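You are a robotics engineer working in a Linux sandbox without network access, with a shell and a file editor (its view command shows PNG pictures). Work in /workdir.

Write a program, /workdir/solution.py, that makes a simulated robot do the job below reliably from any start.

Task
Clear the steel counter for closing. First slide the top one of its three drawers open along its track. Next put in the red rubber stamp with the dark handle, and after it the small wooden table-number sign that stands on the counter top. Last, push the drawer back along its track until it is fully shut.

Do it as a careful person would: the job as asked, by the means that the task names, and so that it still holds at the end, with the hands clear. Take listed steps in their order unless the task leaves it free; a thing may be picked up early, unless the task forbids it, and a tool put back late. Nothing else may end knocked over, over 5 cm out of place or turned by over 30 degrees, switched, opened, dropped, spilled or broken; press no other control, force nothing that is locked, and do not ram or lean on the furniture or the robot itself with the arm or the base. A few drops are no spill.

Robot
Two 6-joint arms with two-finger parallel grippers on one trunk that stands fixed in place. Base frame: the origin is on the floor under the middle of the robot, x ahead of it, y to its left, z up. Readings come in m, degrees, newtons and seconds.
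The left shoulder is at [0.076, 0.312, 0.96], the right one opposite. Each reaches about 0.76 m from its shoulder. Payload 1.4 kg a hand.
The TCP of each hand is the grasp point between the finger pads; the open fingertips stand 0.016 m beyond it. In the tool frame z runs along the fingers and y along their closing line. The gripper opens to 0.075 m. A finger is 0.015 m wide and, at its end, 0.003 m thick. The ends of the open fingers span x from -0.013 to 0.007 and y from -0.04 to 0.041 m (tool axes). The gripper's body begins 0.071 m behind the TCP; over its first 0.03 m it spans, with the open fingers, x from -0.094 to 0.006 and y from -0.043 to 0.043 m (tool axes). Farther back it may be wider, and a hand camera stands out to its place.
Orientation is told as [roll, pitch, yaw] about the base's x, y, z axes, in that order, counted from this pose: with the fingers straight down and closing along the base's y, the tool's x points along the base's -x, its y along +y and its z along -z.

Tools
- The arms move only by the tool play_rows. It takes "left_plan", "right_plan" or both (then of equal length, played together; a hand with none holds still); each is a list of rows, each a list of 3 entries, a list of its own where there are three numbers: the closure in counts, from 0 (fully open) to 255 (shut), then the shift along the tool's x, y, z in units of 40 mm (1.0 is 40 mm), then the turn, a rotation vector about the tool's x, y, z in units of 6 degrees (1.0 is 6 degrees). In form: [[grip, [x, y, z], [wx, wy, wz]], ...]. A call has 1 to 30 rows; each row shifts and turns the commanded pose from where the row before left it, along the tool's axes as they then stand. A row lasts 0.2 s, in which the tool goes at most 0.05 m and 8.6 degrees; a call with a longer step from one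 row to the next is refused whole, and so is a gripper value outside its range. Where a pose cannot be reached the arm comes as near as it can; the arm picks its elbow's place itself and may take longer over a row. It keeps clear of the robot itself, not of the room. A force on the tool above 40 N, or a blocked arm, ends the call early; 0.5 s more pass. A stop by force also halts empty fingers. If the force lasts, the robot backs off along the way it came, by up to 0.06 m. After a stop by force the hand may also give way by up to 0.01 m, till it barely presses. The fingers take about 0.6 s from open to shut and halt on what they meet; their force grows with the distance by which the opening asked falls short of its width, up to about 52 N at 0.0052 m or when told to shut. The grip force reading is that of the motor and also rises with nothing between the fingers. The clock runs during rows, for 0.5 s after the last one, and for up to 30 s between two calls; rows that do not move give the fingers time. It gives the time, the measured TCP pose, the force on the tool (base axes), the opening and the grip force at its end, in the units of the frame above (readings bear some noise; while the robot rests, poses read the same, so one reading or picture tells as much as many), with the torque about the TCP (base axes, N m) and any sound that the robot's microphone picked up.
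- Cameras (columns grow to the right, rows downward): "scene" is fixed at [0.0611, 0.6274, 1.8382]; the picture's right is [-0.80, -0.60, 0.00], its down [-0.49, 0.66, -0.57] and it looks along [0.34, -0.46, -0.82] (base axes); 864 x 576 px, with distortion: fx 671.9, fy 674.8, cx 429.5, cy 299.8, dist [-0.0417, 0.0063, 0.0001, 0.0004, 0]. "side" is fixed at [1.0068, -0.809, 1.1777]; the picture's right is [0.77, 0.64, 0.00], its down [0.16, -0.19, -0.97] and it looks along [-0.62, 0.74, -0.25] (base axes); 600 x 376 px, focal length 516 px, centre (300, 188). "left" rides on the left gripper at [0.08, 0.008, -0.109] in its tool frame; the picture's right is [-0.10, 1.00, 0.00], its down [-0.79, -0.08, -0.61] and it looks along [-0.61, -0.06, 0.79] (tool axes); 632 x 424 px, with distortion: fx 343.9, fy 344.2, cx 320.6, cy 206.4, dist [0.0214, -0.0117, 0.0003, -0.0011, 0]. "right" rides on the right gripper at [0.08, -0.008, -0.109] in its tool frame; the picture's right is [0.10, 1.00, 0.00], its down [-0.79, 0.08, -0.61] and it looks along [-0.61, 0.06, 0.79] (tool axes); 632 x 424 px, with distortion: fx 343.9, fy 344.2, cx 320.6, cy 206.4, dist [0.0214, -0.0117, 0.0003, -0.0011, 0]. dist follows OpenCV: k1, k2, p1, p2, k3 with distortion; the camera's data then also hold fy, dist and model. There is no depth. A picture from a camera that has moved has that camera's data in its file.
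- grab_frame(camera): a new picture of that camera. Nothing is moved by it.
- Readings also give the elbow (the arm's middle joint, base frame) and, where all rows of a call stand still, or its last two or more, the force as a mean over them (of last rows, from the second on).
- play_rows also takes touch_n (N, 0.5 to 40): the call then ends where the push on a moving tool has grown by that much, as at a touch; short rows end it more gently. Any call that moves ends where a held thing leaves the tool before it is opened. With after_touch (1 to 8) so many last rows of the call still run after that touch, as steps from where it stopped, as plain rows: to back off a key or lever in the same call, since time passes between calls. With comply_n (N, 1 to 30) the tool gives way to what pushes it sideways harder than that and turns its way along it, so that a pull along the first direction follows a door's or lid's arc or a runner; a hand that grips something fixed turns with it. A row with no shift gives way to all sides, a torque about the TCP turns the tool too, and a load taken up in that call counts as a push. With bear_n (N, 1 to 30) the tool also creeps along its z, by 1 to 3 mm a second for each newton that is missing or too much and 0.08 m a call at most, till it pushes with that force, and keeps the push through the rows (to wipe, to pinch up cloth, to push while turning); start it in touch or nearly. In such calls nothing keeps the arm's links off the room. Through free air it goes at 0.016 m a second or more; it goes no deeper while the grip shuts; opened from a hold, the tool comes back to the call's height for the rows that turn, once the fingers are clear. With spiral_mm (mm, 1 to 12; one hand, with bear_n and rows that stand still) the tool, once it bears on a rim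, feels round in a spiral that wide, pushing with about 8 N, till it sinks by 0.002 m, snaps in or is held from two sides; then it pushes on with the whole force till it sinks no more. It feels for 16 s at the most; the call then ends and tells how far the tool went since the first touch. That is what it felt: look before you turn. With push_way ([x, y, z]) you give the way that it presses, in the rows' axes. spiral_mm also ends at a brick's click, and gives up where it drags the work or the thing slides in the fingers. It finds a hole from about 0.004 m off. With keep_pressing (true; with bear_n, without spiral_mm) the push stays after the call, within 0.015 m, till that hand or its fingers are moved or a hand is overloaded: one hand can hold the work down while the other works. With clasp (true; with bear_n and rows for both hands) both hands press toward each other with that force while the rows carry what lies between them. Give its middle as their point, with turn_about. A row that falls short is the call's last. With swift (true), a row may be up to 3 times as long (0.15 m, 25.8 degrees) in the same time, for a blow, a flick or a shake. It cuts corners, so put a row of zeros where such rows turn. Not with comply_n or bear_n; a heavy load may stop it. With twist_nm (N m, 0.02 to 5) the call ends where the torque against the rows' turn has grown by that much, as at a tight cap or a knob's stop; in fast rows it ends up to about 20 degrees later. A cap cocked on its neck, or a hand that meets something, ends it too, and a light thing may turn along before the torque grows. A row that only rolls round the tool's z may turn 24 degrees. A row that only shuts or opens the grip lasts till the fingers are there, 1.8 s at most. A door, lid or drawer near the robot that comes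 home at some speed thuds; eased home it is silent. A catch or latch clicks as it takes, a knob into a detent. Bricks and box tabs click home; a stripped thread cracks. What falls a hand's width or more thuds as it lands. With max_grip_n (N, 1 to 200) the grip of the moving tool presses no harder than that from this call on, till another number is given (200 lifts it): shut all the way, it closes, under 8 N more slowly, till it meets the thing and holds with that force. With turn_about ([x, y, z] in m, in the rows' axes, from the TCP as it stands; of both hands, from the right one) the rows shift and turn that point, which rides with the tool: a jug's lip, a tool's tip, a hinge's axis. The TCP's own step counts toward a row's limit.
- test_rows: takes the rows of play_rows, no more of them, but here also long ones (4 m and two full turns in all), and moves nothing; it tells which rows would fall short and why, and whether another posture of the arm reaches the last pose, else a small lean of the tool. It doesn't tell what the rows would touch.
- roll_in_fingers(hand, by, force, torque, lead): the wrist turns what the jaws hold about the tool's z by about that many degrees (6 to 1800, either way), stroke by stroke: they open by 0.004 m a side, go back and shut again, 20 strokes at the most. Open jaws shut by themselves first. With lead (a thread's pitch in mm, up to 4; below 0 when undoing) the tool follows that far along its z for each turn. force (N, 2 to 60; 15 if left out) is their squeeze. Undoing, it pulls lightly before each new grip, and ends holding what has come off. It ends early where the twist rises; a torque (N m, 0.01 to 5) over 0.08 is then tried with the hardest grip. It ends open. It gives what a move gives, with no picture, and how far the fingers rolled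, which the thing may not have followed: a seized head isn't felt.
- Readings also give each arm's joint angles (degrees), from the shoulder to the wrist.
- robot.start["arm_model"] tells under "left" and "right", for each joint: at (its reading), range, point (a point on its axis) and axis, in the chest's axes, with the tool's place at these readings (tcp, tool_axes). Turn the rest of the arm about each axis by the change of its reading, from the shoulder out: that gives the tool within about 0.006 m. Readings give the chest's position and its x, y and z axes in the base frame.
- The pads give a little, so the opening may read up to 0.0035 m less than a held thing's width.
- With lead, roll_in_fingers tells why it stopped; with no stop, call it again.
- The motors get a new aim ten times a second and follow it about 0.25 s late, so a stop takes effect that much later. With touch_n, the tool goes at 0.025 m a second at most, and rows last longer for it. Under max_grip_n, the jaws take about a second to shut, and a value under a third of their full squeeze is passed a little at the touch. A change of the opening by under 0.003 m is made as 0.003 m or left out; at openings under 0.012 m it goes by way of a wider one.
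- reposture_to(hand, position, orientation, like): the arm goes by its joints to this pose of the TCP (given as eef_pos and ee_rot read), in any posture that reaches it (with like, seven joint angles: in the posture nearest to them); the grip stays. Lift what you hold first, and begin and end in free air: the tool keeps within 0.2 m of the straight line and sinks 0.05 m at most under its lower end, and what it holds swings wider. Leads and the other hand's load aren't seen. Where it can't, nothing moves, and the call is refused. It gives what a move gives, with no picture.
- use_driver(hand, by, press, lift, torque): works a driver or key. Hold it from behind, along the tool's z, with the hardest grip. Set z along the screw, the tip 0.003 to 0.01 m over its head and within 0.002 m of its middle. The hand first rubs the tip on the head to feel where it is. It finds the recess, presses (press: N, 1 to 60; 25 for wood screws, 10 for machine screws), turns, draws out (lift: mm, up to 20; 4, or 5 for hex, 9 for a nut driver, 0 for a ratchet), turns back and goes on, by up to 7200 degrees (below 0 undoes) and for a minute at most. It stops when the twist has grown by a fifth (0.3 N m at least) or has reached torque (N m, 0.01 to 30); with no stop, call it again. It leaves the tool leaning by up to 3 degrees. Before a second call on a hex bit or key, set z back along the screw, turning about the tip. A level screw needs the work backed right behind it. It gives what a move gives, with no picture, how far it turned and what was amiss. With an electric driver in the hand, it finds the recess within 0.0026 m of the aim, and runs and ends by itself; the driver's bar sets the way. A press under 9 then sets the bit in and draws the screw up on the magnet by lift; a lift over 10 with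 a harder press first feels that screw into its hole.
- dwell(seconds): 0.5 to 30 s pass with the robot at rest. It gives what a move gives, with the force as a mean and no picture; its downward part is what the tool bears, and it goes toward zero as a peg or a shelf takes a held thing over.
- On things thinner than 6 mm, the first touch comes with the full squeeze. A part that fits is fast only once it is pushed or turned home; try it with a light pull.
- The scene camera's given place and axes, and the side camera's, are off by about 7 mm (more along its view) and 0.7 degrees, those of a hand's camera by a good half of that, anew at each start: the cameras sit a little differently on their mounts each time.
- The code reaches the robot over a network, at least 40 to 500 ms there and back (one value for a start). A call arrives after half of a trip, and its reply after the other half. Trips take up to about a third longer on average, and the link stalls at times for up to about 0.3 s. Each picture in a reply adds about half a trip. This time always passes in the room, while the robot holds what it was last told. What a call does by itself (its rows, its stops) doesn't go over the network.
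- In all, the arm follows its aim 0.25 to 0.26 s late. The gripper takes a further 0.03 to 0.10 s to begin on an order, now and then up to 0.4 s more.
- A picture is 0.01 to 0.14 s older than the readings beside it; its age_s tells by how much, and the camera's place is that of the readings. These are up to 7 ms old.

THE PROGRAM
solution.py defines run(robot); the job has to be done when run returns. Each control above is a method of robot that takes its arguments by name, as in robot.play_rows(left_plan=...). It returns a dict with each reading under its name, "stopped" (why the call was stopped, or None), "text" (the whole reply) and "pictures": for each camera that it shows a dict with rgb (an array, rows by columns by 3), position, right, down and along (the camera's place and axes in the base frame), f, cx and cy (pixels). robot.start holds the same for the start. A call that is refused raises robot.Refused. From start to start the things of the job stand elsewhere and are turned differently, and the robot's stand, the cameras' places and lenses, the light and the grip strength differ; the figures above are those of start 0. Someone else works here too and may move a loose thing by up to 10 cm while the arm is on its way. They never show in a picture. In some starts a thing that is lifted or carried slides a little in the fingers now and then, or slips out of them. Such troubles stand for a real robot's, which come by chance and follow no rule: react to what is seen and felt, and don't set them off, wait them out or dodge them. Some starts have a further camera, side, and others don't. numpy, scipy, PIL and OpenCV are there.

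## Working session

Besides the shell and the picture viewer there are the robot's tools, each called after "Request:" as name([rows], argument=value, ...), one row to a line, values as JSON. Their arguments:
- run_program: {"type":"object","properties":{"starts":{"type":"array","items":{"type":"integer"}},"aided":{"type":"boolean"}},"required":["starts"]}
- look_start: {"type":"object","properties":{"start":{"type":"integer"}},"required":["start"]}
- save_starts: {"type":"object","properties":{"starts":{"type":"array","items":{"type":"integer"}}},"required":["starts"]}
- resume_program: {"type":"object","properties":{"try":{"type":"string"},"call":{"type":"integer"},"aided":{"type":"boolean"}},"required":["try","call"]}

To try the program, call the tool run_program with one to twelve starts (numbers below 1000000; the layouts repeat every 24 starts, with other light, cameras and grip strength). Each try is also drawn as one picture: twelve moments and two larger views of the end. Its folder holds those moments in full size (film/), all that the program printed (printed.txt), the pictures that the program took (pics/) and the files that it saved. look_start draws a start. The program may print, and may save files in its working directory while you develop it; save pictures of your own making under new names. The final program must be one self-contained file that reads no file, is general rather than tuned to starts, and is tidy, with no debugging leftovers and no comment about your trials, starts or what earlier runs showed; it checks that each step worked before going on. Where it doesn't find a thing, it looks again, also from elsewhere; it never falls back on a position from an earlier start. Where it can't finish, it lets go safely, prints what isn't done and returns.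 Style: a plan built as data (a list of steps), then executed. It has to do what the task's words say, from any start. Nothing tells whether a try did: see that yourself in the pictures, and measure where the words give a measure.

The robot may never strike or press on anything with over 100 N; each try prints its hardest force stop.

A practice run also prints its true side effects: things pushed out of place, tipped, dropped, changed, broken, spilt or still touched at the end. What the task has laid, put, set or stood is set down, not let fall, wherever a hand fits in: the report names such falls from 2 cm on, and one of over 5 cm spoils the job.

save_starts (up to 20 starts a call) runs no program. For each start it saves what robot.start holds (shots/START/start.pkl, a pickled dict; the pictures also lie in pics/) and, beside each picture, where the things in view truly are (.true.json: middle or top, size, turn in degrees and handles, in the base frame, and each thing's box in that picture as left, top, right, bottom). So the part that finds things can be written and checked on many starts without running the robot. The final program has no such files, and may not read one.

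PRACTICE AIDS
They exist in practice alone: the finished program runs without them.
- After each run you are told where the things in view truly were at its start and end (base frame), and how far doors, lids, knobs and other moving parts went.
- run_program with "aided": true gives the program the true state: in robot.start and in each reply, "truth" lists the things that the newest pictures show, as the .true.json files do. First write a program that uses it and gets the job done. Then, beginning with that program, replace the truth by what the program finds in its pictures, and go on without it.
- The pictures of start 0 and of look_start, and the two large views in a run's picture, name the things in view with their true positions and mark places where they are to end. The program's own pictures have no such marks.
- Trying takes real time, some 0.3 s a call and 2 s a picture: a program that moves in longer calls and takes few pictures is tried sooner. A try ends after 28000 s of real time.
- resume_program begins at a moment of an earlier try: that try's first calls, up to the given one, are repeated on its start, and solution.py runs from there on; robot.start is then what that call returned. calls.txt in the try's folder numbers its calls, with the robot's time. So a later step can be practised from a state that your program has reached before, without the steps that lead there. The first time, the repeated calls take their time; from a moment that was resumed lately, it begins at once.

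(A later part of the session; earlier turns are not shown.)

```bash
cd /workdir && ls -la . src view runs && cat src/head.py src/a_geom.py src/b_view.py
```

```text
.:
total 155900
drwxr-xr-x  8 agent agent     4096 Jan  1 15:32 .
drwxr-xr-x 22 root  root      4096 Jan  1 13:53 ..
-rw-r--r--  1 agent agent     1096 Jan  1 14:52 dev.py
-rw-r--r--  1 agent agent     2700 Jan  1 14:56 ex1.py
-rw-r--r--  1 agent agent     2344 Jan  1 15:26 ex2.py
-rw-r--r--  1 agent agent      789 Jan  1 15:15 f1.py
-rw-r--r--  1 agent agent     2179 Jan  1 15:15 f2.py
-rw-r--r--  1 agent agent     1425 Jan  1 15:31 f3.py
-rw-r--r--  1 agent agent 95963421 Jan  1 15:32 fits.pkl
-rw-r--r--  1 agent agent     1288 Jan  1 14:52 geo1.py
-rw-r--r--  1 agent agent     1157 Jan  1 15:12 geo2.py
-rw-r--r--  1 agent agent 63512330 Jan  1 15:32 ims.pkl
-rw-r--r--  1 agent agent     1386 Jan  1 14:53 k1.py
-rw-r--r--  1 agent agent     1703 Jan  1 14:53 kin.py
-rw-r--r--  1 agent agent     1438 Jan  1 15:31 lib.py
-rw-r--r--  1 agent agent      556 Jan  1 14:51 m2.py
-rw-r--r--  1 agent agent      680 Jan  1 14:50 mont.py
drwxr-xr-x  2 agent agent     4096 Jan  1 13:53 pics
-rw-r--r--  1 agent agent      349 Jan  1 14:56 rec.py
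drwxr-xr-x  7 agent agent     4096 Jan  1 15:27 runs
drwxr-xr-x 42 agent agent     4096 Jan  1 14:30 shots
-rw-r--r--  1 agent agent    27341 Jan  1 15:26 solution.py
drwxr-xr-x  2 agent agent     4096 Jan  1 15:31 src
drwxr-xr-x  3 agent agent     4096 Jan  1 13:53 start0
-rw-r--r--  1 agent agent      848 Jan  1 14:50 summ.py
-rw-r--r--  1 agent agent      645 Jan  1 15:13 t1.py
-rw-r--r--  1 agent agent     1080 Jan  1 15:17 t2.py
-rw-r--r--  1 agent agent      397 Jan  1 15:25 t3.py
-rw-r--r--  1 agent agent      402 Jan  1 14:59 v1.py
-rw-r--r--  1 agent agent      527 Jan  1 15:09 v2.py
-rw-r--r--  1 agent agent     1546 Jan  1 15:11 v3.py
-rw-r--r--  1 agent agent      603 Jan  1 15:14 v4.py
-rw-r--r--  1 agent agent      220 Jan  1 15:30 v5.py
drwxr-xr-x  2 agent agent     4096 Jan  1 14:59 view

runs:
total 28
drwxr-xr-x 7 agent agent 4096 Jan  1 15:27 .
drwxr-xr-x 8 agent agent 4096 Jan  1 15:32 ..
drwxr-xr-x 4 agent agent 4096 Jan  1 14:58 003_start1
drwxr-xr-x 4 agent agent 4096 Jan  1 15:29 004_start11
drwxr-xr-x 4 agent agent 4096 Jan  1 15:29 004_start14
drwxr-xr-x 4 agent agent 4096 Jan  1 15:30 004_start16
drwxr-xr-x 4 agent agent 4096 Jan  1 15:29 004_start3

src:
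total 56
drwxr-xr-x 2 agent agent 4096 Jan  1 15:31 .
drwxr-xr-x 8 agent agent 4096 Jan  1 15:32 ..
-rw-r--r-- 1 agent agent 2848 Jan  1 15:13 a_geom.py
-rw-r--r-- 1 agent agent 4469 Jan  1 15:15 b_view.py
-rw-r--r-- 1 agent agent 8359 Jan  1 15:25 c_arm.py
-rw-r--r-- 1 agent agent 2095 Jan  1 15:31 d_counter.py
-rw-r--r-- 1 agent agent 5678 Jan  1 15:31 e_lines.py
-rw-r--r-- 1 agent agent 3220 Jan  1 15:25 g_hand.py
-rw-r--r-- 1 agent agent 3495 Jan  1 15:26 h_plan.py
-rw-r--r-- 1 agent agent  193 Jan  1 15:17 head.py

view:
total 25112
drwxr-xr-x 2 agent agent    4096 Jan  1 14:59 .
drwxr-xr-x 8 agent agent    4096 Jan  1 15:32 ..
-rw-r--r-- 1 agent agent 2676263 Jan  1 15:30 a.png
-rw-r--r-- 1 agent agent 1747323 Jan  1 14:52 geo.png
-rw-r--r-- 1 agent agent 3232256 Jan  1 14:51 left.png
-rw-r--r-- 1 agent agent 3767438 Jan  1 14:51 right.png
-rw-r--r-- 1 agent agent 5175430 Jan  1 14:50 scene0.png
-rw-r--r-- 1 agent agent 5310215 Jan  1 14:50 scene1.png
-rw-r--r-- 1 agent agent 3781986 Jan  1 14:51 side.png
from dataclasses import dataclass

import cv2
import numpy as np
from scipy.optimize import least_squares
from scipy.sparse.csgraph import dijkstra
from scipy.spatial.transform import Rotation
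# ---------------------------------------------------------------- geometry

UP = np.array([0.0, 0.0, 1.0])
DOWN = np.diag([-1.0, 1.0, -1.0])  # tool axes at roll = pitch = yaw = 0
RNG = np.random.default_rng(0)


def norm(v):
    return np.linalg.norm(v, axis=-1)


def unit(v):
    v = np.asarray(v, float)
    return v / np.maximum(norm(v), 1e-12)[..., None]


def rotm(rotvec):
    return Rotation.from_rotvec(np.array(rotvec, float)).as_matrix()


def rotv(matrix):
    return Rotation.from_matrix(matrix).as_rotvec()


def rotz(angle):
    return rotm(np.multiply.outer(angle, UP))


def pose(R=np.eye(3), p=np.zeros(3)):
    """4x4 transforms from rotations and positions; either may be a stack."""
    R, p = np.asarray(R, float), np.asarray(p, float)
    T = np.zeros(np.broadcast_shapes(R.shape[:-2], p.shape[:-1]) + (4, 4))
    T[..., :3, :3], T[..., :3, 3], T[..., 3, 3] = R, p, 1.0
    return T


def inverse(T):
    Rt = np.swapaxes(T[..., :3, :3], -1, -2)
    return pose(Rt, -(Rt @ T[..., :3, 3:])[..., 0])


def apply(T, points):
    """Points (n, 3) under a transform or under a stack of transforms."""
    return np.asarray(points) @ np.swapaxes(T[..., :3, :3], -1, -2) + T[..., None, :3, 3]


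def place_of(T, point):
    return T[..., :3, :3] @ np.asarray(point, float) + T[..., :3, 3]


def shifted(T, shift):
    return pose(T[..., :3, :3], T[..., :3, 3] + shift)


def nudge(delta, pivot):
    """The rigid motion [shift, rotation vector] about a pivot."""
    R = rotm(delta[..., 3:6])
    return pose(R, pivot - R @ pivot + delta[..., :3])


def tool_axes(along, closing):
    """Tool axes with the fingers along one direction, closing along another."""
    z = unit(along)
    x = unit(np.cross(closing, z))
    return np.stack([x, np.cross(z, x), np.broadcast_to(z, x.shape)], -1)


def grid(*axes):
    return np.stack(np.meshgrid(*axes, indexing="ij"), -1).reshape(-1, len(axes))


def line_points(a, b, spacing):
    a, b = np.asarray(a, float), np.asarray(b, float)
    n = max(1, round(norm(b - a) / spacing))
    return a + (b - a) * ((np.arange(n) + 0.5) / n)[:, None]


def climb(score, seeds, step, rounds=12, keep=24, brood=16, shrink=0.85):
    """Maximises a score by mutating and crossing the best candidates."""
    pool = np.atleast_2d(seeds)
    value = np.concatenate([score(pool[k:k + 2000]) for k in range(0, len(pool), 2000)])
    for k in range(rounds + 1):
        order = np.argsort(-value)[:keep]
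        pool, value = pool[order], value[order]
        if k == rounds:
            return pool, value
        a, b, c = pool[RNG.integers(len(pool), size=(3, keep * brood))]
        noise = RNG.normal(size=a.shape) * RNG.random((len(a), 1))
        young = a + (b - c) * RNG.random((len(a), 1)) + noise * step * shrink ** k
        pool, value = np.vstack([pool, young]), np.r_[value, score(young)]
# ---------------------------------------------------------------- pictures

class View:
    """A picture with its camera, and how much each pixel looks like part of a line."""

    BINS = 16
    UNSEEN = 0.08

    def __init__(self, picture):
        self.rgb = np.asarray(picture["rgb"])
        self.height, self.width = self.rgb.shape[:2]
        axes = np.stack([picture["right"], picture["down"], picture["along"]], 1)
        self.pose = pose(rotm(rotv(axes)), picture["position"])
        self.focal = np.array([picture["f"], picture.get("fy", picture["f"])], float)
        self.centre = np.array([picture["cx"], picture["cy"]], float) - 0.5
        self.dist = np.asarray(picture.get("dist", np.zeros(5)), float)
        self.hidden = np.zeros((self.height, self.width), bool)
        self.maps = {}

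    @property
    def eye(self):
        return self.pose[:3, 3]

    def project(self, points):
        """Pixels and depths of points in the base frame."""
        c = (points - self.eye) @ self.pose[:3, :3]
        depth = c[..., 2]
        x, y = (np.clip(c[..., k] / np.maximum(depth, 1e-4), -1.6, 1.6) for k in (0, 1))
        k1, k2, p1, p2, k3 = self.dist
        r = x * x + y * y
        g = 1 + r * (k1 + r * (k2 + r * k3))
        bent = np.stack([x * g + 2 * p1 * x * y + p2 * (r + 2 * x * x),
                         y * g + p1 * (r + 2 * y * y) + 2 * p2 * x * y], -1)
        return bent * self.focal + self.centre, depth

    def rays(self, pixels):
        K = np.array([[self.focal[0], 0, self.centre[0]], [0, self.focal[1], self.centre[1]], [0, 0, 1]])
        flat = cv2.undistortPoints(np.array(pixels, float).reshape(-1, 1, 2), K, self.dist)[:, 0]
        return unit(np.c_[flat, np.ones(len(flat))]) @ self.pose[:3, :3].T

    def on_level(self, pixels, z):
        rays = self.rays(pixels)
        return self.eye + rays * ((z - self.eye[2]) / np.minimum(rays[:, 2], -1e-6))[:, None]

    def cells(self, pixels):
        """Rows and columns of pixels, and whether they can be seen."""
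        col, row = np.rint(pixels[..., 0]).astype(int), np.rint(pixels[..., 1]).astype(int)
        inside = (col >= 2) & (col < self.width - 2) & (row >= 2) & (row < self.height - 2)
        col, row = np.clip(col, 0, self.width - 1), np.clip(row, 0, self.height - 1)
        return row, col, inside & ~self.hidden[row, col]

    def outline(self, points):
        """The mask of the convex hull of some points."""
        mask = np.zeros((self.height, self.width), np.uint8)
        pixels, depth = self.project(points)
        if (depth > 0.01).sum() > 2:
            cv2.fillConvexPoly(mask, cv2.convexHull(np.rint(pixels[depth > 0.01]).astype(np.int32)), 1)
        return mask > 0

    def line_map(self, blur):
        if blur not in self.maps:
            self.maps[blur] = self.find_lines() if blur == 0 else np.stack(
                [cv2.GaussianBlur(m, (0, 0), blur) for m in self.line_map(0)]) * np.sqrt(1 + blur * blur / 4)
        return self.maps[blur]

    def find_lines(self):
        light = np.log(cv2.GaussianBlur(self.rgb.astype(np.float32).mean(2), (0, 0), 0.8) + 12)
        gx, gy = (cv2.Sobel(light, -1, *d, scale=1 / 8) for d in ((1, 0), (0, 1)))
        busy = cv2.GaussianBlur(np.hypot(gx, gy), (0, 0), 5)
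        rows, cols = np.mgrid[-12:13, -12:13]
        maps = []
        for angle in np.arange(self.BINS) * np.pi / self.BINS:
            c, s = float(np.cos(angle)), float(np.sin(angle))
            kernel = np.exp(-((cols * c + rows * s) / 5) ** 2 / 2 - ((rows * c - cols * s) / 0.7) ** 2 / 2)
            excess = np.abs(gy * c - gx * s) - np.abs(gx * c + gy * s)
            excess = np.maximum(cv2.filter2D(excess, -1, kernel / kernel.sum()), 0)
            strength = excess / (excess + 1.5 * busy + 0.012)
            maps.append(np.maximum(strength - 0.7 * cv2.blur(strength, (25, 25)), 0))
        maps = np.stack(maps)
        maps[:, self.hidden] = self.UNSEEN / 2
        return maps

    def lines_at(self, points, directions, blur):
        """The evidence of a line at each point, and whether the point is in view."""
        pixels, depth = self.project(points)
        run = self.project(points + 0.002 * directions)[0] - pixels
        bins = np.rint(np.arctan2(run[..., 1], run[..., 0]) * self.BINS / np.pi).astype(int) % self.BINS
        row, col, seen = self.cells(pixels)
        seen &= depth > 0.02
        return np.where(seen, self.line_map(blur)[bins, row, col], self.UNSEEN), seen
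```

```bash
cd /workdir && cat src/c_arm.py src/d_counter.py src/e_lines.py
```

```text
# ---------------------------------------------------------------- arm kinematics and paths

FULL_OPENING = 0.075
MARGIN = np.radians(4)  # the least room that a planned pose leaves to a joint's end


def box(low, high, frame=np.eye(4)):
    """An obstacle: the way into its own frame, and its half sizes."""
    low, high = np.array(low, float), np.array(high, float)
    return inverse(frame @ pose(p=(low + high) / 2)), (high - low) / 2


def box_distance(points, obstacle):
    into, half = obstacle
    out = np.abs(apply(into, points)) - half
    return norm(np.maximum(out, 0)) + np.minimum(out.max(-1), 0)


def beads(a, b, radius, count):
    return np.c_[np.linspace(a, b, count), np.full(count, radius)]


PLATE = box([-0.09, -0.45, 0.79], [0.165, 0.45, 0.85])
TRUNK = [PLATE, box([-0.09, -0.09, 0], [0.09, 0.09, 0.8]), box([-0.09, -0.04, 0.8], [0.0, 0.04, 1.8])]
UPPER_ARM = np.vstack([beads([0, 0, 0.03], [0, 0, 0.21], 0.042, 5), [[0, 0, 0.264, 0.055]]])
FOREARM = np.vstack([beads([0, 0, 0.06], [0.2, 0, 0.06], 0.036, 6), [[0.245, 0, 0.06, 0.042]]])
WRIST = np.array([[0.04, 0, 0.04, 0.03], [0.074, 0, 0.045, 0.036], [0.074, 0, 0.07, 0.036]])
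PALM = np.vstack([
    beads([-0.044, 0, -0.17], [-0.044, 0, -0.115], 0.032, 3),
    np.c_[grid([-0.078, -0.044, -0.01], [-0.03, 0, 0.03], [-0.083]), np.full(9, 0.02)],
    beads([0.0, 0, -0.14], [0.06, 0, -0.128], 0.012, 4), [[0.088, 0, -0.12, 0.024]]])
FINGER = np.array([  # y counts from the pad
    [0.002, 0.001, 0.012, 0.005], [-0.007, 0.001, 0.012, 0.005], [0.001, 0.002, 0.0, 0.006],
    [-0.011, 0.002, 0.0, 0.006], [0.0, 0.004, -0.015, 0.007], [-0.02, 0.004, -0.015, 0.007],
    [-0.002, 0.007, -0.033, 0.01], [-0.03, 0.007, -0.033, 0.01], [-0.004, 0.011, -0.058, 0.014],
    [-0.03, 0.011, -0.058, 0.014], [-0.055, 0.011, -0.058, 0.014], [-0.085, 0.013, -0.066, 0.014]])


def hand_spheres(opening):
    finger = FINGER + [0, opening / 2, 0, 0]
    return np.vstack([PALM, finger, finger * [1, -1, 1, 1]])


class Kinematics:
    """Closed-form kinematics of one arm: a yaw, three pitches, a side swing and a roll."""

    AHEAD = np.array([[0.0, 0, 1], [0, 1, 0], [-1, 0, 0]])

    def __init__(self, model, chest):
        joints = [0, 1, 3, 4, 5, 6]
        point, axis = np.array(model["point"])[joints], np.array(model["axis"])[joints]
        centre = point[4] + axis[4] * ((point[5] - point[4]) @ axis[4])
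        self.base = np.r_[point[0, :2], point[1, 2]] + chest
        self.offset = norm((point[1] - point[0])[:2])
        self.upper, self.fore = norm(point[2] - point[1]), norm(point[3] - point[2])
        self.wrist = norm(centre - point[3])
        self.grasp = np.array(model["tool_axes"]) @ (model["tcp"] - centre)
        turn = np.arccos(unit(point[2] - point[1]) @ unit(point[3] - point[2]))
        self.square = turn - np.radians(model["at"][3] - 90)  # the elbow's turn where it reads 90
        self.limits = np.radians(np.array(model["range"])[joints] - [[0], [0], [90], [0], [90], [0]])
        self.limits[0] = np.radians([-140, 140])
        self.limits[2, 0] = np.radians(12) - self.square  # clear of the stretched elbow

    def links(self, q):
        """Frames of the upper arm, forearm, wrist and tool."""
        def turn(k, axis):
            return rotm(np.multiply.outer(q[..., k], np.eye(3)[axis]))
        upper = pose(turn(0, 2), self.base) @ pose(turn(1, 1), [self.offset, 0, 0])
        fore = upper @ pose(turn(2, 1), [0, 0, self.upper])
        wrist = fore @ pose(turn(3, 1), self.fore * np.array([np.sin(self.square), 0, np.cos(self.square)]))
        tool = wrist @ pose(turn(4, 2) @ turn(5, 0) @ self.AHEAD, [self.wrist, 0, 0]) @ pose(p=self.grasp)
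        return upper, fore, wrist, tool

    def solve(self, T):
        w = place_of(T, -self.grasp) - self.base
        yaw = np.arctan2(w[..., 1], w[..., 0])
        M = rotz(-yaw) @ T[..., :3, :3] @ self.AHEAD.T
        pitch = np.arctan2(-M[..., 2, 0], M[..., 0, 0])
        out = norm(w[..., :2]) - self.offset - self.wrist * np.cos(pitch)
        rise = w[..., 2] + self.wrist * np.sin(pitch)
        a, b, c = self.upper, self.fore, np.hypot(out, rise)
        shoulder = np.arctan2(out, rise) - np.arccos(np.clip((a * a + c * c - b * b) / (2 * a * c), -1, 1))
        elbow = np.arccos(np.clip((c * c - a * a - b * b) / (2 * a * b), -1, 1)) - self.square
        return np.stack([yaw, shoulder, elbow, pitch - shoulder - elbow,
                         np.arcsin(np.clip(M[..., 1, 0], -1, 1)), np.arctan2(-M[..., 1, 2], M[..., 1, 1])], -1)

    def room(self, q):
        """The least angle that is left to a joint's end."""
        return np.minimum(q - self.limits[:, 0], self.limits[:, 1] - q).min(-1)

    def spheres(self, q, in_hand):
        parts = [UPPER_ARM, FOREARM, WRIST, in_hand]
        centres = np.concatenate([apply(T, s[:, :3]) for T, s in zip(self.links(q), parts)], -2)
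        return centres, np.concatenate([s[:, 3] for s in parts])

    def clearance(self, q, in_hand, obstacles):
        """The least distance of the arm from obstacles, the trunk and its own foot."""
        centres, radii = self.spheres(q, in_hand)
        gaps = [(box_distance(centres, o) - radii).min(-1) for o in obstacles + TRUNK]
        outer = len(UPPER_ARM) + len(FOREARM)
        for k in range(4):
            apart = norm(centres[..., outer:, :] - centres[..., k:k + 1, :])
            gaps.append((apart - radii[outer:]).min(-1) - radii[k])
        gaps.append((norm(centres[..., outer:, :] - self.base + 0.06 * UP) - radii[outer:]).min(-1) - 0.06)
        return np.min(gaps, 0)

    def route(self, start, goal, in_hand, obstacles):
        """Tool poses along a free way between two postures, or None."""
        ends = np.array([start, goal])
        end_gaps = self.clearance(ends, in_hand, obstacles)

        def leg(a, b):
            return np.linspace(a, b, 2 + int(np.abs(b - a).max() / 0.035))

        def is_free(q, wanted):
            from_ends = np.abs(q[:, None] - ends).max(-1)
            needed = np.minimum(wanted, (end_gaps - 0.003 + 0.06 * from_ends).min(-1))
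            return self.clearance(q, in_hand, obstacles) >= needed

        for wanted, spread in ((0.035, 0.25), (0.025, 0.45), (0.012, 0.7)):
            nodes = start + RNG.choice([0, 0.3, 0.7, 1], (240, 1)) * (goal - start)
            nodes = nodes + RNG.normal(size=nodes.shape) * RNG.random((240, 1)) * spread * [1, 1, 1, 1.5, 1, 1]
            nodes = np.clip(nodes, self.limits[:, 0] + MARGIN, self.limits[:, 1] - MARGIN)
            nodes = np.vstack([ends, nodes[is_free(nodes, wanted)]])
            cost = norm((nodes[:, None] - nodes) * [1, 1, 1, 0.6, 0.5, 0.3]) + 0.05
            passed = set()
            for _ in range(300):
                total, after = dijkstra(cost, indices=1, return_predecessors=True)
                if np.isinf(total[0]):
                    break
                chain = [0]
                while chain[-1] != 1:
                    chain.append(after[chain[-1]])
                for a, b in zip(chain, chain[1:]):
                    if (a, b) not in passed and not is_free(leg(nodes[a], nodes[b]), wanted).all():
                        cost[a, b] = cost[b, a] = np.inf
                        break
                    passed.add((a, b))
                else:
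                    return self.links(np.vstack([leg(nodes[a], nodes[b]) for a, b in zip(chain, chain[1:])]))[3]
        return None


def between(A, B, shares):
    """Poses on the straight way from A to B."""
    shares = np.asarray(shares, float)[:, None]
    R = A[:3, :3] @ rotm(shares * rotv(A[:3, :3].T @ B[:3, :3]))
    return pose(R, A[:3, 3] + shares * (B[:3, 3] - A[:3, 3]))


def paced(poses, step):
    """One pose a row along a chain of poses, starting and ending gently."""
    poses = np.array(poses)
    moves = inverse(poses[:-1]) @ poses[1:]
    rows = np.maximum(norm(moves[:, :3, 3]) / step, norm(rotv(moves[:, :3, :3])) / min(0.12, 5 * step))
    marks = np.r_[0, np.cumsum(rows + 1e-6)]
    count = int(marks[-1] + 2.2)
    speeds = np.minimum(1, 0.4 * np.minimum(np.arange(1, count + 1), np.arange(count, 0, -1)))
    at = np.interp(np.cumsum(speeds) / speeds.sum() * marks[-1], marks, np.arange(len(poses)))
    index = np.minimum(at.astype(int), len(poses) - 2)
    return np.array([between(poses[k], poses[k + 1], [s - k])[0] for k, s in zip(index, at)])
# ---------------------------------------------------------------- the counter
# Its frame: on the floor under the middle of the shut top handle, with u along the front, to the
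# right of one who faces it, and v into the counter. The drawer's frame slides out with the drawer.

TOP, UNDERSIDE = 0.88, 0.85
END, EDGE, FRONT, BACK, LENGTH = -0.235, 0.02, 0.037, 0.70, 1.6
HALF_FRONT, PANEL, PANEL_TOP, WALL = 0.222, 0.018, 0.847, 0.013
BAR_Z, BAR_HALF, BAR_WIDTH = 0.795, 0.08, 0.011
FLOOR, RIM, HALF_INSIDE, TRAVEL = 0.713, 0.825, 0.19, 0.46


def drawer_frame(counter, slid):
    return counter @ pose(p=np.multiply.outer(slid, [0, -1, 0]))


def counter_boxes(counter):
    return [box([END, EDGE, UNDERSIDE], [LENGTH, BACK, TOP], counter),
            box([-HALF_FRONT, FRONT, 0], [LENGTH, BACK, FLOOR - 0.02], counter),
            box([-HALF_FRONT, FRONT, 0], [-HALF_INSIDE, BACK, TOP], counter),
            box([HALF_INSIDE, FRONT, 0], [LENGTH, BACK, TOP], counter),
            box([-0.09, -0.006, 0.3], [0.09, FRONT, 0.642], counter),
            box([0.32, -0.006, 0.77], [LENGTH, FRONT, 0.81], counter)]


def drawer_boxes(drawer):
    return [box([-HALF_FRONT, FRONT, 0.688], [HALF_FRONT, FRONT + PANEL, 0.847], drawer),
            box([-HALF_INSIDE - 0.015, FRONT, 0.7], [-HALF_INSIDE, 0.62, RIM], drawer),
            box([HALF_INSIDE, FRONT, 0.7], [HALF_INSIDE + 0.015, 0.62, RIM], drawer),
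            box([-HALF_INSIDE, FRONT, 0.69], [HALF_INSIDE, 0.62, FLOOR], drawer)]


def handle_box(drawer):
    return box([-0.088, -0.006, BAR_Z - 0.006], [0.088, FRONT, BAR_Z + 0.006], drawer)


def free_travel(counter, gap):
    """How far the drawer can come out and still keep a gap to the robot's trunk."""
    slid = np.arange(0, TRAVEL, 0.002)
    front = line_points([-HALF_FRONT, FRONT, 0.82], [HALF_FRONT, FRONT, 0.82], 0.03)
    points = np.vstack([front, [[-HALF_FRONT, FRONT, 0.82], [HALF_FRONT, FRONT, 0.82], [0, 0, BAR_Z]]])
    near = box_distance(apply(drawer_frame(counter, slid), points), PLATE).min(-1) < gap
    return slid[np.argmax(near)] if near.any() else TRAVEL
# ---------------------------------------------------------------- fitting known edges

GAPS_Z, DOORS_U, BARS_Z, BASE_Z = [0.688, 0.455], [0.535, 0.845], [0.635, 0.40], 0.1


def counter_edges(slid):
    """Straight edges in the counter's frame: from, to, half width."""
    def bar(u, z, out):
        v = -out
        ends = (u - BAR_HALF, u + BAR_HALF)
        return [((ends[0], v, z), (ends[1], v, z), BAR_WIDTH / 2)] + [
            ((e, v + 0.006, z), (e, v + FRONT, z), BAR_WIDTH / 2) for e in ends]

    side = HALF_FRONT + 0.0015
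    edges = [((END, EDGE, z), (0.9, EDGE, z), 0) for z in (TOP, UNDERSIDE)]
    edges += [((END, EDGE, z), (END, BACK, z), 0) for z in (TOP, UNDERSIDE)]
    edges += [((END, BACK, TOP), (0.9, BACK, TOP), 0), ((END, EDGE, UNDERSIDE), (END, EDGE, TOP), 0)]
    edges += [((-side, FRONT, z), (side, FRONT, z), 0.0015) for z in GAPS_Z]
    edges += [((u, FRONT, 0.3), (u, FRONT, UNDERSIDE), 0.0015) for u in [side] + DOORS_U]
    edges += [((-HALF_FRONT, FRONT, 0.3), (-HALF_FRONT, FRONT, UNDERSIDE), 0)]
    edges += bar(0, BAR_Z, slid) + bar(0, BARS_Z[0], 0) + bar(0, BARS_Z[1], 0)
    if slid > 0.03:
        v, top, low = FRONT - slid, PANEL_TOP, GAPS_Z[0] + 0.0015
        edges += [((-HALF_FRONT, at, z), (HALF_FRONT, at, z), 0) for at, z in ((v, top), (v + PANEL, top), (v, low))]
        for s in (-1, 1):
            edges += [((s * HALF_FRONT, v, low), (s * HALF_FRONT, v, top), 0)]
            edges += [((s * u, v + PANEL, z), (s * u, FRONT, z), 0)
                      for u, z in ((HALF_INSIDE, RIM), (HALF_INSIDE + WALL, RIM), (HALF_INSIDE, FLOOR))]
    return edges


def sample_edges(view, frame, edges, solids, spacing):
    """Points and directions on the edges that a camera can see, so many pixels apart."""
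    points, directions = [], []
    for a, b, half in edges:
        line = apply(frame, line_points(a, b, 0.002))
        pixels, depth = view.project(line)
        shown = (depth > 0.03) & (np.abs(pixels - view.centre) < view.centre + 50).all(1)
        run = np.cumsum(np.r_[0, norm(np.diff(pixels, axis=0))] * shown) // (spacing * (2 if half else 1))
        line = line[shown & np.r_[False, np.diff(run) > 0]]
        direction = frame[:3, :3] @ unit(np.subtract(b, a))
        across = unit(np.cross(line - view.eye, direction))
        for offset in {-half, half}:
            points.append(line + offset * across)
            directions.append(np.tile(direction, (len(line), 1)))
    points, directions = np.vstack(points), np.vstack(directions)
    free = ~blocked(view.eye, points, solids)
    return points[free], directions[free]


def blocked(eye, points, solids):
    """Whether a box stands between the eye and each point."""
    hit = np.zeros(len(points), bool)
    for into, half in solids:
        start = place_of(into, eye)
        ray = apply(into, points) - start + 1e-9
        a, b = (-(half - 0.002) - start) / ray, (half - 0.002 - start) / ray
        enter, leave = np.minimum(a, b).max(1), np.maximum(a, b).min(1)
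        hit |= (enter < leave) & (enter > 0) & (enter < 1)
    return hit


def match(view, motions, points, directions, blur):
    turned = directions @ np.swapaxes(motions[..., :3, :3], -1, -2)
    return view.lines_at(apply(motions, points), turned, blur)[0].mean(-1)


def fit_edges(view, points, directions, pivot, spread, blurs=(6, 2.5, 1)):
    """The small rigid motion that lays the points on the picture's lines, and how well they lie."""
    pool = np.vstack([np.zeros(6), RNG.normal(size=(2500, 6)) * spread])
    for blur in blurs:
        def score(d):
            return match(view, nudge(d, pivot), points, directions, blur) - 0.001 * ((d / spread) ** 2).sum(1)
        pool, _ = climb(score, pool, np.repeat([0.0015, 0.005], 3) * blur, rounds=10)
    motion = nudge(pool[0], pivot)
    evidence, seen = view.lines_at(apply(motion, points), directions @ motion[:3, :3].T, blurs[-1])
    return motion, evidence[seen].sum() / max(seen.sum(), 40)


def finger_edges(opening):
    """Edges of both fingers, in the tool's frame."""
    outline = [(0.0065, 0.0025, 0.016), (0.008, 0.0075, -0.016), (0.009, 0.0235, -0.0565)]
    edges = [*zip(outline, outline[1:]), ((-0.0077, 0, 0.0108), (-0.0436, 0, -0.0412)),
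             ((0.0075, 0, 0.0065), (0.009, 0.0016, -0.0505))]
    return [((a + np.array([0, opening / 2, 0])) * [1, s, 1], (b + np.array([0, opening / 2, 0])) * [1, s, 1], 0)
            for a, b in edges for s in (-1, 1)]


def hand_outline(view, tool, opening):
    """The pixels that a hand covers in its own camera's picture."""
    finger = np.array([[0.008, 0, 0.017], [0.008, 0.004, 0.017], [-0.006, 0, 0.017], [0.01, 0.025, -0.056],
                       [0.01, 0.025, -0.08], [0.01, 0, -0.08], [-0.075, 0, -0.08]]) + [0, opening / 2, 0]
    palm = grid([-0.09, 0.011], [-0.06, 0.06], [-0.063, -0.1])
    return np.any([view.outline(apply(tool, part)) for part in (finger, finger * [1, -1, 1], palm)], 0)


def widened(mask, pixels):
    return cv2.dilate(mask.astype(np.uint8), np.ones((2 * pixels + 1, 2 * pixels + 1), np.uint8)) > 0


def fit_mount(view, tool, opening, name):
    """How a hand's camera truly sits, judged by where its fingers show: a correction in the tool's frame."""
    rack = 1 if name == "left" else -1
    edges = finger_edges(opening) + [((0.0096, rack * (opening / 2 - 0.008), -0.0657),
                                      (0.0096, rack * (opening / 2 - 0.032), -0.0657), 0)]
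    points, directions = sample_edges(view, tool, edges, [], 7)
    motion, quality = fit_edges(view, points, directions, view.eye, np.repeat([0.003, 0.003], 3), (3, 1))
    return inverse(tool) @ inverse(motion) @ tool, quality
```

```bash
cd /workdir && cat src/g_hand.py src/h_plan.py lib.py rec.py ex2.py f3.py
```

```text
# ---------------------------------------------------------------- driving a hand

class Setback(Exception):
    """A step didn't work out."""


def tool_pose(reply, name):
    turn = Rotation.from_euler("xyz", reply[name + "_ee_rot"], degrees=True)
    return pose(turn.as_matrix() @ DOWN, reply[name + "_eef_pos"])


def counts(opening):
    return round(255 * (1 - opening / FULL_OPENING))


class Hand:
    """One arm: where it has been told to be, where it reads, and its moves."""

    def __init__(self, robot, name):
        self.robot, self.name = robot, name
        self.arm = Kinematics(robot.start["arm_model"][name], robot.start["chest position"])
        self.read(robot.start)
        self.aim = self.now
        self.grip = 0
        self.load = np.zeros((0, 4))  # spheres of what it holds, in the tool's frame

    def read(self, reply):
        self.now = tool_pose(reply, self.name)
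        self.opening = reply[self.name + "_opening"]
        self.force = np.array(reply[self.name + "_ft_force"])

    @property
    def posture(self):
        return self.arm.solve(self.now)

    def shape(self):
        return np.vstack([hand_spheres(self.opening), self.load])

    def boxes(self):
        centres, radii = self.arm.spheres(self.posture, PALM)
        return [box(c - r, c + r) for c, r in zip(centres[::2], radii[::2] + 0.01)]

    def play(self, poses, **options):
        """Plays one row for each pose; tells why it ended early, or None."""
        for first in range(0, len(poses), 30):
            chain = np.array([self.aim, *poses[first:first + 30]])
            rows = [[self.grip, (m[:3, 3] / 0.04).tolist(), (np.degrees(rotv(m[:3, :3])) / 6).tolist()]
                    for m in inverse(chain[:-1]) @ chain[1:]]
            reply = self.robot.play_rows(**{self.name + "_plan": rows}, **options)
            self.read(reply)
            self.aim = chain[-1]
            if reply["stopped"] or "out of reach" in reply["text"]:
                self.aim = self.now
                return reply["stopped"] or "out of reach"
        return None

    def set_grip(self, opening, **options):
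        self.grip = counts(opening)
        self.play([self.aim], **options)

    def line(self, goal, step=0.02, **options):
        """Goes straight to a pose, keeping the offset by which the soft arm trails its aim."""
        trail = self.aim[:3, 3] - self.now[:3, 3]
        aim = pose(self.aim[:3, :3] @ self.now[:3, :3].T @ goal[:3, :3], goal[:3, 3] + trail)
        return self.play(paced([self.aim, aim], step), **options)

    def miss(self, goal):
        return norm(goal[:3, 3] - self.now[:3, 3])

    def settle(self, goal, within=0.002):
        for _ in range(3):
            if self.miss(goal) < within:
                return
            self.line(goal, 0.01)

    def travel(self, goal, obstacles):
        """Goes to a pose through free air."""
        way = self.arm.route(self.posture, self.arm.solve(goal), self.shape(), obstacles)
        if way is None:
            raise Setback(f"the {self.name} arm finds no free way")
        why = self.play(paced([self.aim, *way[1:]], 0.03))
        if why:
            raise Setback(f"the {self.name} arm stopped on its way: {why}")
# ---------------------------------------------------------------- choosing grips

BAR_OPENING = 0.042  # the jaws' opening on the way onto the handle
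BAR_DEPTH = 0.003  # how far the grasp point goes past the middle of the bar


def backed(T, distance):
    return T @ pose(p=[0, 0, -distance])


def weakest(*grades):
    """Joins grades (1 is ample, 0 is just possible) so that the worst one counts most."""
    grades = np.minimum(np.array(grades), 1.0)
    return grades.min(0) + 0.15 * grades.mean(0)


def bar_grips(x):
    """Tool poses in the drawer's frame from rows of [dip, slant, place on the bar, side]."""
    dip, slant, place, side = x.T
    along = np.stack([np.sin(slant) * np.cos(dip), np.cos(slant) * np.cos(dip), -np.sin(dip)], -1)
    closing = unit(np.cross(along, [1, 0, 0])) * np.where(side < 0, -1, 1)[:, None]
    at = np.stack([place, 0 * place, 0 * place + BAR_Z], -1)
    return pose(tool_axes(along, closing), at + BAR_DEPTH * along)


def plan_bar_grip(hand, counter, start, end, others):
    """The grade and the tool pose (drawer's frame) for sliding the drawer from start to end."""
    shape = hand_spheres(BAR_OPENING)
    shape = shape[shape[:, 2] < -0.02]
    stops = [(start, 0.07), (start, 0), ((start + end) / 2, 0), (end, 0), (end, 0.04)]

    def grade(x):
        grips = bar_grips(x)
        grades = [(0.062 - np.abs(x[:, 2])) / 0.035, (1.0 - np.abs(x[:, 1])) / 0.55, (1.25 - np.abs(x[:, 0])) / 0.6]
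        for slid, back in stops:
            drawer = drawer_frame(counter, slid)
            q = hand.arm.solve(drawer @ backed(grips, back))
            around = counter_boxes(counter) + drawer_boxes(drawer)[:1] + others
            grades += [(hand.arm.room(q) - MARGIN / 2) / 0.25, (hand.arm.clearance(q, shape, around) - 0.004) / 0.025]
        return weakest(*grades)

    seeds = RNG.uniform([-0.2, -0.9, -0.055, -1], [1.2, 0.9, 0.055, 1], (600, 4))
    best, grades = climb(grade, seeds, [0.15, 0.15, 0.01, 0], rounds=6, keep=12)
    return grades[0], bar_grips(best)[0], best[0]


EYE = np.array([0.08, 0.0, -0.109])  # about where the camera sits in the tool's frame
GAZE = unit([-0.36, 0.0, 0.93])  # its line of sight just over the fingertips


def plan_look(hand, target, side, distance, obstacles, leeway=0.5):
    """The grade and the tool pose for seeing a target from about one side and distance."""
    across = unit(np.cross(side, [0.3, 0.5, 0.1]))
    base = tool_axes(-np.asarray(side), across)
    shape, here = hand.shape(), hand.posture

    def poses(x):
        sight = base @ rotm(x[:, :3] * [1, 1, 0]) @ rotz(x[:, 2])
        R = sight @ tool_axes(GAZE, [0, 1, 0]).T
        return pose(R, target - sight[:, :, 2] * (distance * (1 + x[:, 3:])) - R @ EYE)

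    def grade(x):
        T = poses(x)
        q = hand.arm.solve(T)
        eye = place_of(T, EYE)
        ray = eye[:, None] + (target - eye)[:, None] * np.linspace(0, 1 - 0.05 / distance, 12)[:, None]
        open_view = np.min([box_distance(ray, o).min(-1) for o in obstacles], 0)
        off = norm(x[:, :2]) / leeway + np.abs(x[:, 3]) / 0.5
        return weakest((hand.arm.room(q) - MARGIN) / 0.15, open_view / 0.02, 1 - 0.5 * off,
                       (hand.arm.clearance(q, shape, obstacles) - 0.015) / 0.03) - 0.02 * norm(q - here)

    seeds = RNG.uniform([-leeway, -leeway, -np.pi, -0.3], [leeway, leeway, np.pi, 0.4], (800, 4))
    best, grades = climb(grade, seeds, [0.15, 0.15, 0.3, 0.08], rounds=5, keep=10)
    return grades[0], poses(best)[0]
import glob as _g
for _f in ['/workdir/src/head.py']+sorted(_g.glob('/workdir/src/?_*.py')): exec(compile(open(_f).read(),_f,'exec'))
from dev import load,pickle,cframe
from mont import mont
import time,sys
np.set_printoptions(precision=4,suppress=True,linewidth=200)
class FakeRobot:
    def __init__(s,st): s.start=st
def true_counter(th):
    o,R=cframe(th); return pose(R,o)
def shots(run,cams=('left','right')):
    L=pickle.load(open(f'/workdir/runs/{run}/log.pkl','rb')); out=[]; last=None
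    for k,(n,a,o) in enumerate(L):
        if 'time' in o: last=o
        for c,p in o.get('pictures',{}).items():
            if c in cams: out.append(dict(k=k,cam=c,p=p,reply=last,truth={t['name']:t for t in o.get('truth',[])},start=L[0][2],run=run))
    return out
def bright(rgb,g=.6): return (255*(rgb/255.)**g).astype('u1')[:,:,::-1].copy()
def draw_pts(im,v,pts,col=(0,255,0)):
    for p,d in zip(*v.project(pts)):
        if d>0.01 and abs(p).max()<3000: cv2.circle(im,tuple(np.rint(p).astype(int).tolist()),1,col,-1)
    return im
def run_truth(run):
    i=int(run.split('start')[1]); return load(i%24)[1]
def slid_of(s,S):
    c=[x for x in S if x['k']<=s['k'] and 'top counter drawer' in x['truth']]
    t=s['truth'] if 'top counter drawer' in s['truth'] else {t['name']:t for t in s['reply'].get('truth',[])}
    return t['top counter drawer']['now'] if 'top counter drawer' in t else c[-1]['truth']['top counter drawer']['now']
import pickle
class Rec:
    def __init__(s,robot):
        s.r=robot; s.log=[('start',{},robot.start)]; s.start=robot.start; s.Refused=robot.Refused
    def __getattr__(s,n):
        f=getattr(s.r,n)
        def g(**k):
            o=f(**k); s.log.append((n,k,o)); return o
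        return g
    def save(s): pickle.dump(s.log,open('log.pkl','wb'))
np.set_printoptions(precision=4,suppress=True,linewidth=200)
def run(robot):
    r=Rec(robot)
    try: go(r)
    finally: r.save()
def go(robot):
    s=robot.start
    th={t['name']:t for t in s['truth']}
    d=th['top counter drawer']; v=-unit(d['axis']); u=np.array([v[1],-v[0],0]); C=pose(np.stack([u,v,UP],1),np.array(d['handles'][0])*[1,1,0])
    L,R=Hand(robot,'left'),Hand(robot,'right')
    tb=[box(np.array(th[n]['centre'])-.045,np.array(th[n]['centre'])+.045) for n in('paid stamp','table number')]
    def obs(h,slid): return counter_boxes(C)+drawer_boxes(drawer_frame(C,slid))+[handle_box(drawer_frame(C,slid))]+tb+(L if h is R else R).boxes()
    def look(h,tg,side,dist,slid):
        g,T=plan_look(h,np.array(tg),unit(side),dist,obs(h,slid)); print(h.name,'look',round(g,2))
        if g>0:
            h.travel(T,obs(h,slid)); robot.grab_frame(camera=h.name)
    bar=place_of(C,[0,0.02,.77])
    look(R,bar,C[:3,:3]@[0,-1,.3],.36,0)
    look(R,bar,C[:3,:3]@[-.4,-1,.6],.3,0)
    ft=min(.38,free_travel(C,0.02)); g,G,x=plan_bar_grip(R,C,0,ft,L.boxes())
    R.travel(C@backed(G,.10),obs(R,0)); robot.grab_frame(camera='right')
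    R.set_grip(BAR_OPENING); R.line(C@backed(G,.04)); R.settle(C@backed(G,.04)); robot.grab_frame(camera='right')
    R.line(C@G,.01); print('miss',R.miss(C@G)); R.settle(C@G); print('miss',R.miss(C@G)); robot.grab_frame(camera='right')
    R.set_grip(0); print('opening',R.opening)
    print(R.line(drawer_frame(C,ft)@G),R.now[:3,3]-R.aim[:3,3],R.force)
    if ft<.25:
        for k in range(1,7):
            print(R.line(drawer_frame(C,ft+.012*k)@G,.005),R.now[:3,3]-R.aim[:3,3],R.force,[t['now'] for t in robot.log[-1][2]['truth'] if t['name']=='top counter drawer'])
            if norm(R.now[:3,3]-R.aim[:3,3])>.025: break
        robot.grab_frame(camera='scene'); robot.grab_frame(camera='side')
        R.line(drawer_frame(C,ft)@G)
    R.set_grip(BAR_OPENING); R.line(backed(R.now,.04)); robot.grab_frame(camera='right'); robot.grab_frame(camera='scene')
    for n in('paid stamp','table number'):
        c=np.array(th[n]['centre']); to=unit((L.arm.base-c)*[1,1,0])
        look(L,c,UP+.7*to,.28,ft)
        look(L,c,UP+.5*rotz(.9)@to,.2,ft)
        look(L,c,UP+.5*rotz(-.9)@to,.2,ft)
    c=place_of(drawer_frame(C,ft),[-.08,.2,FLOOR])
    look(L,c,UP-.3*v,.35,ft)
    look(L,c,UP-.3*u,.28,ft)
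from lib import *
out=[]; ims=[]
for r in('003_start1','004_start16','004_start11','004_start14','004_start3'):
    S=shots(r); C=true_counter(run_truth(r)); M={}
    for h in('left','right'):
        c=[]
        for s in [s for s in S if s['cam']==h and s['reply'][h+'_opening']>.07][:4]:
            c.append(fit_mount(View(s['p']),tool_pose(s['reply'],h),s['reply'][h+'_opening'],h))
        print(r,h,[((place_of(m,[0,0,0])*1000).round(1).tolist(),round(float(q),2)) for m,q in c]); M[h]=max(c,key=lambda x:x[1])[0]
    for s in S:
        h=s['cam']; v=View(s['p']); T=tool_pose(s['reply'],h); v.pose=T@M[h]@inverse(T)@v.pose
        v.hidden=widened(hand_outline(v,T,s['reply'][h+'_opening']),4); sl=slid_of(s,S)
        pts,d=sample_edges(v,C,counter_edges(sl),counter_boxes(C)[:4]+drawer_boxes(drawer_frame(C,sl)),9)
        if len(pts)<30: continue
        m,q=fit_edges(v,pts,d,T[:3,3],np.repeat([.015,.05],3))
        Tt=inverse(m)@T
        print('  ',s['k'],h,len(pts),'q %.2f'%q,'dp',((Tt-T)[:3,3]*1000).round(),'dw',np.degrees(rotv(Tt[:3,:3]@T[:3,:3].T)).round(1))
        out.append(dict(s=s,view=v,T=T,m=m,q=q,C=C,sl=sl))
        im=draw_pts(bright(v.rgb),v,apply(m,pts)); im[v.hidden]//=2; cv2.putText(im,f"{r[4:]} {s['k']} {q:.2f}",(5,415),0,.8,(0,255,255),2); ims.append(im); v.maps={}
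for o in out: o['view']=vars(o['view'])
pickle.dump(out,open('fits.pkl','wb')); pickle.dump(ims,open('ims.pkl','wb'))
```

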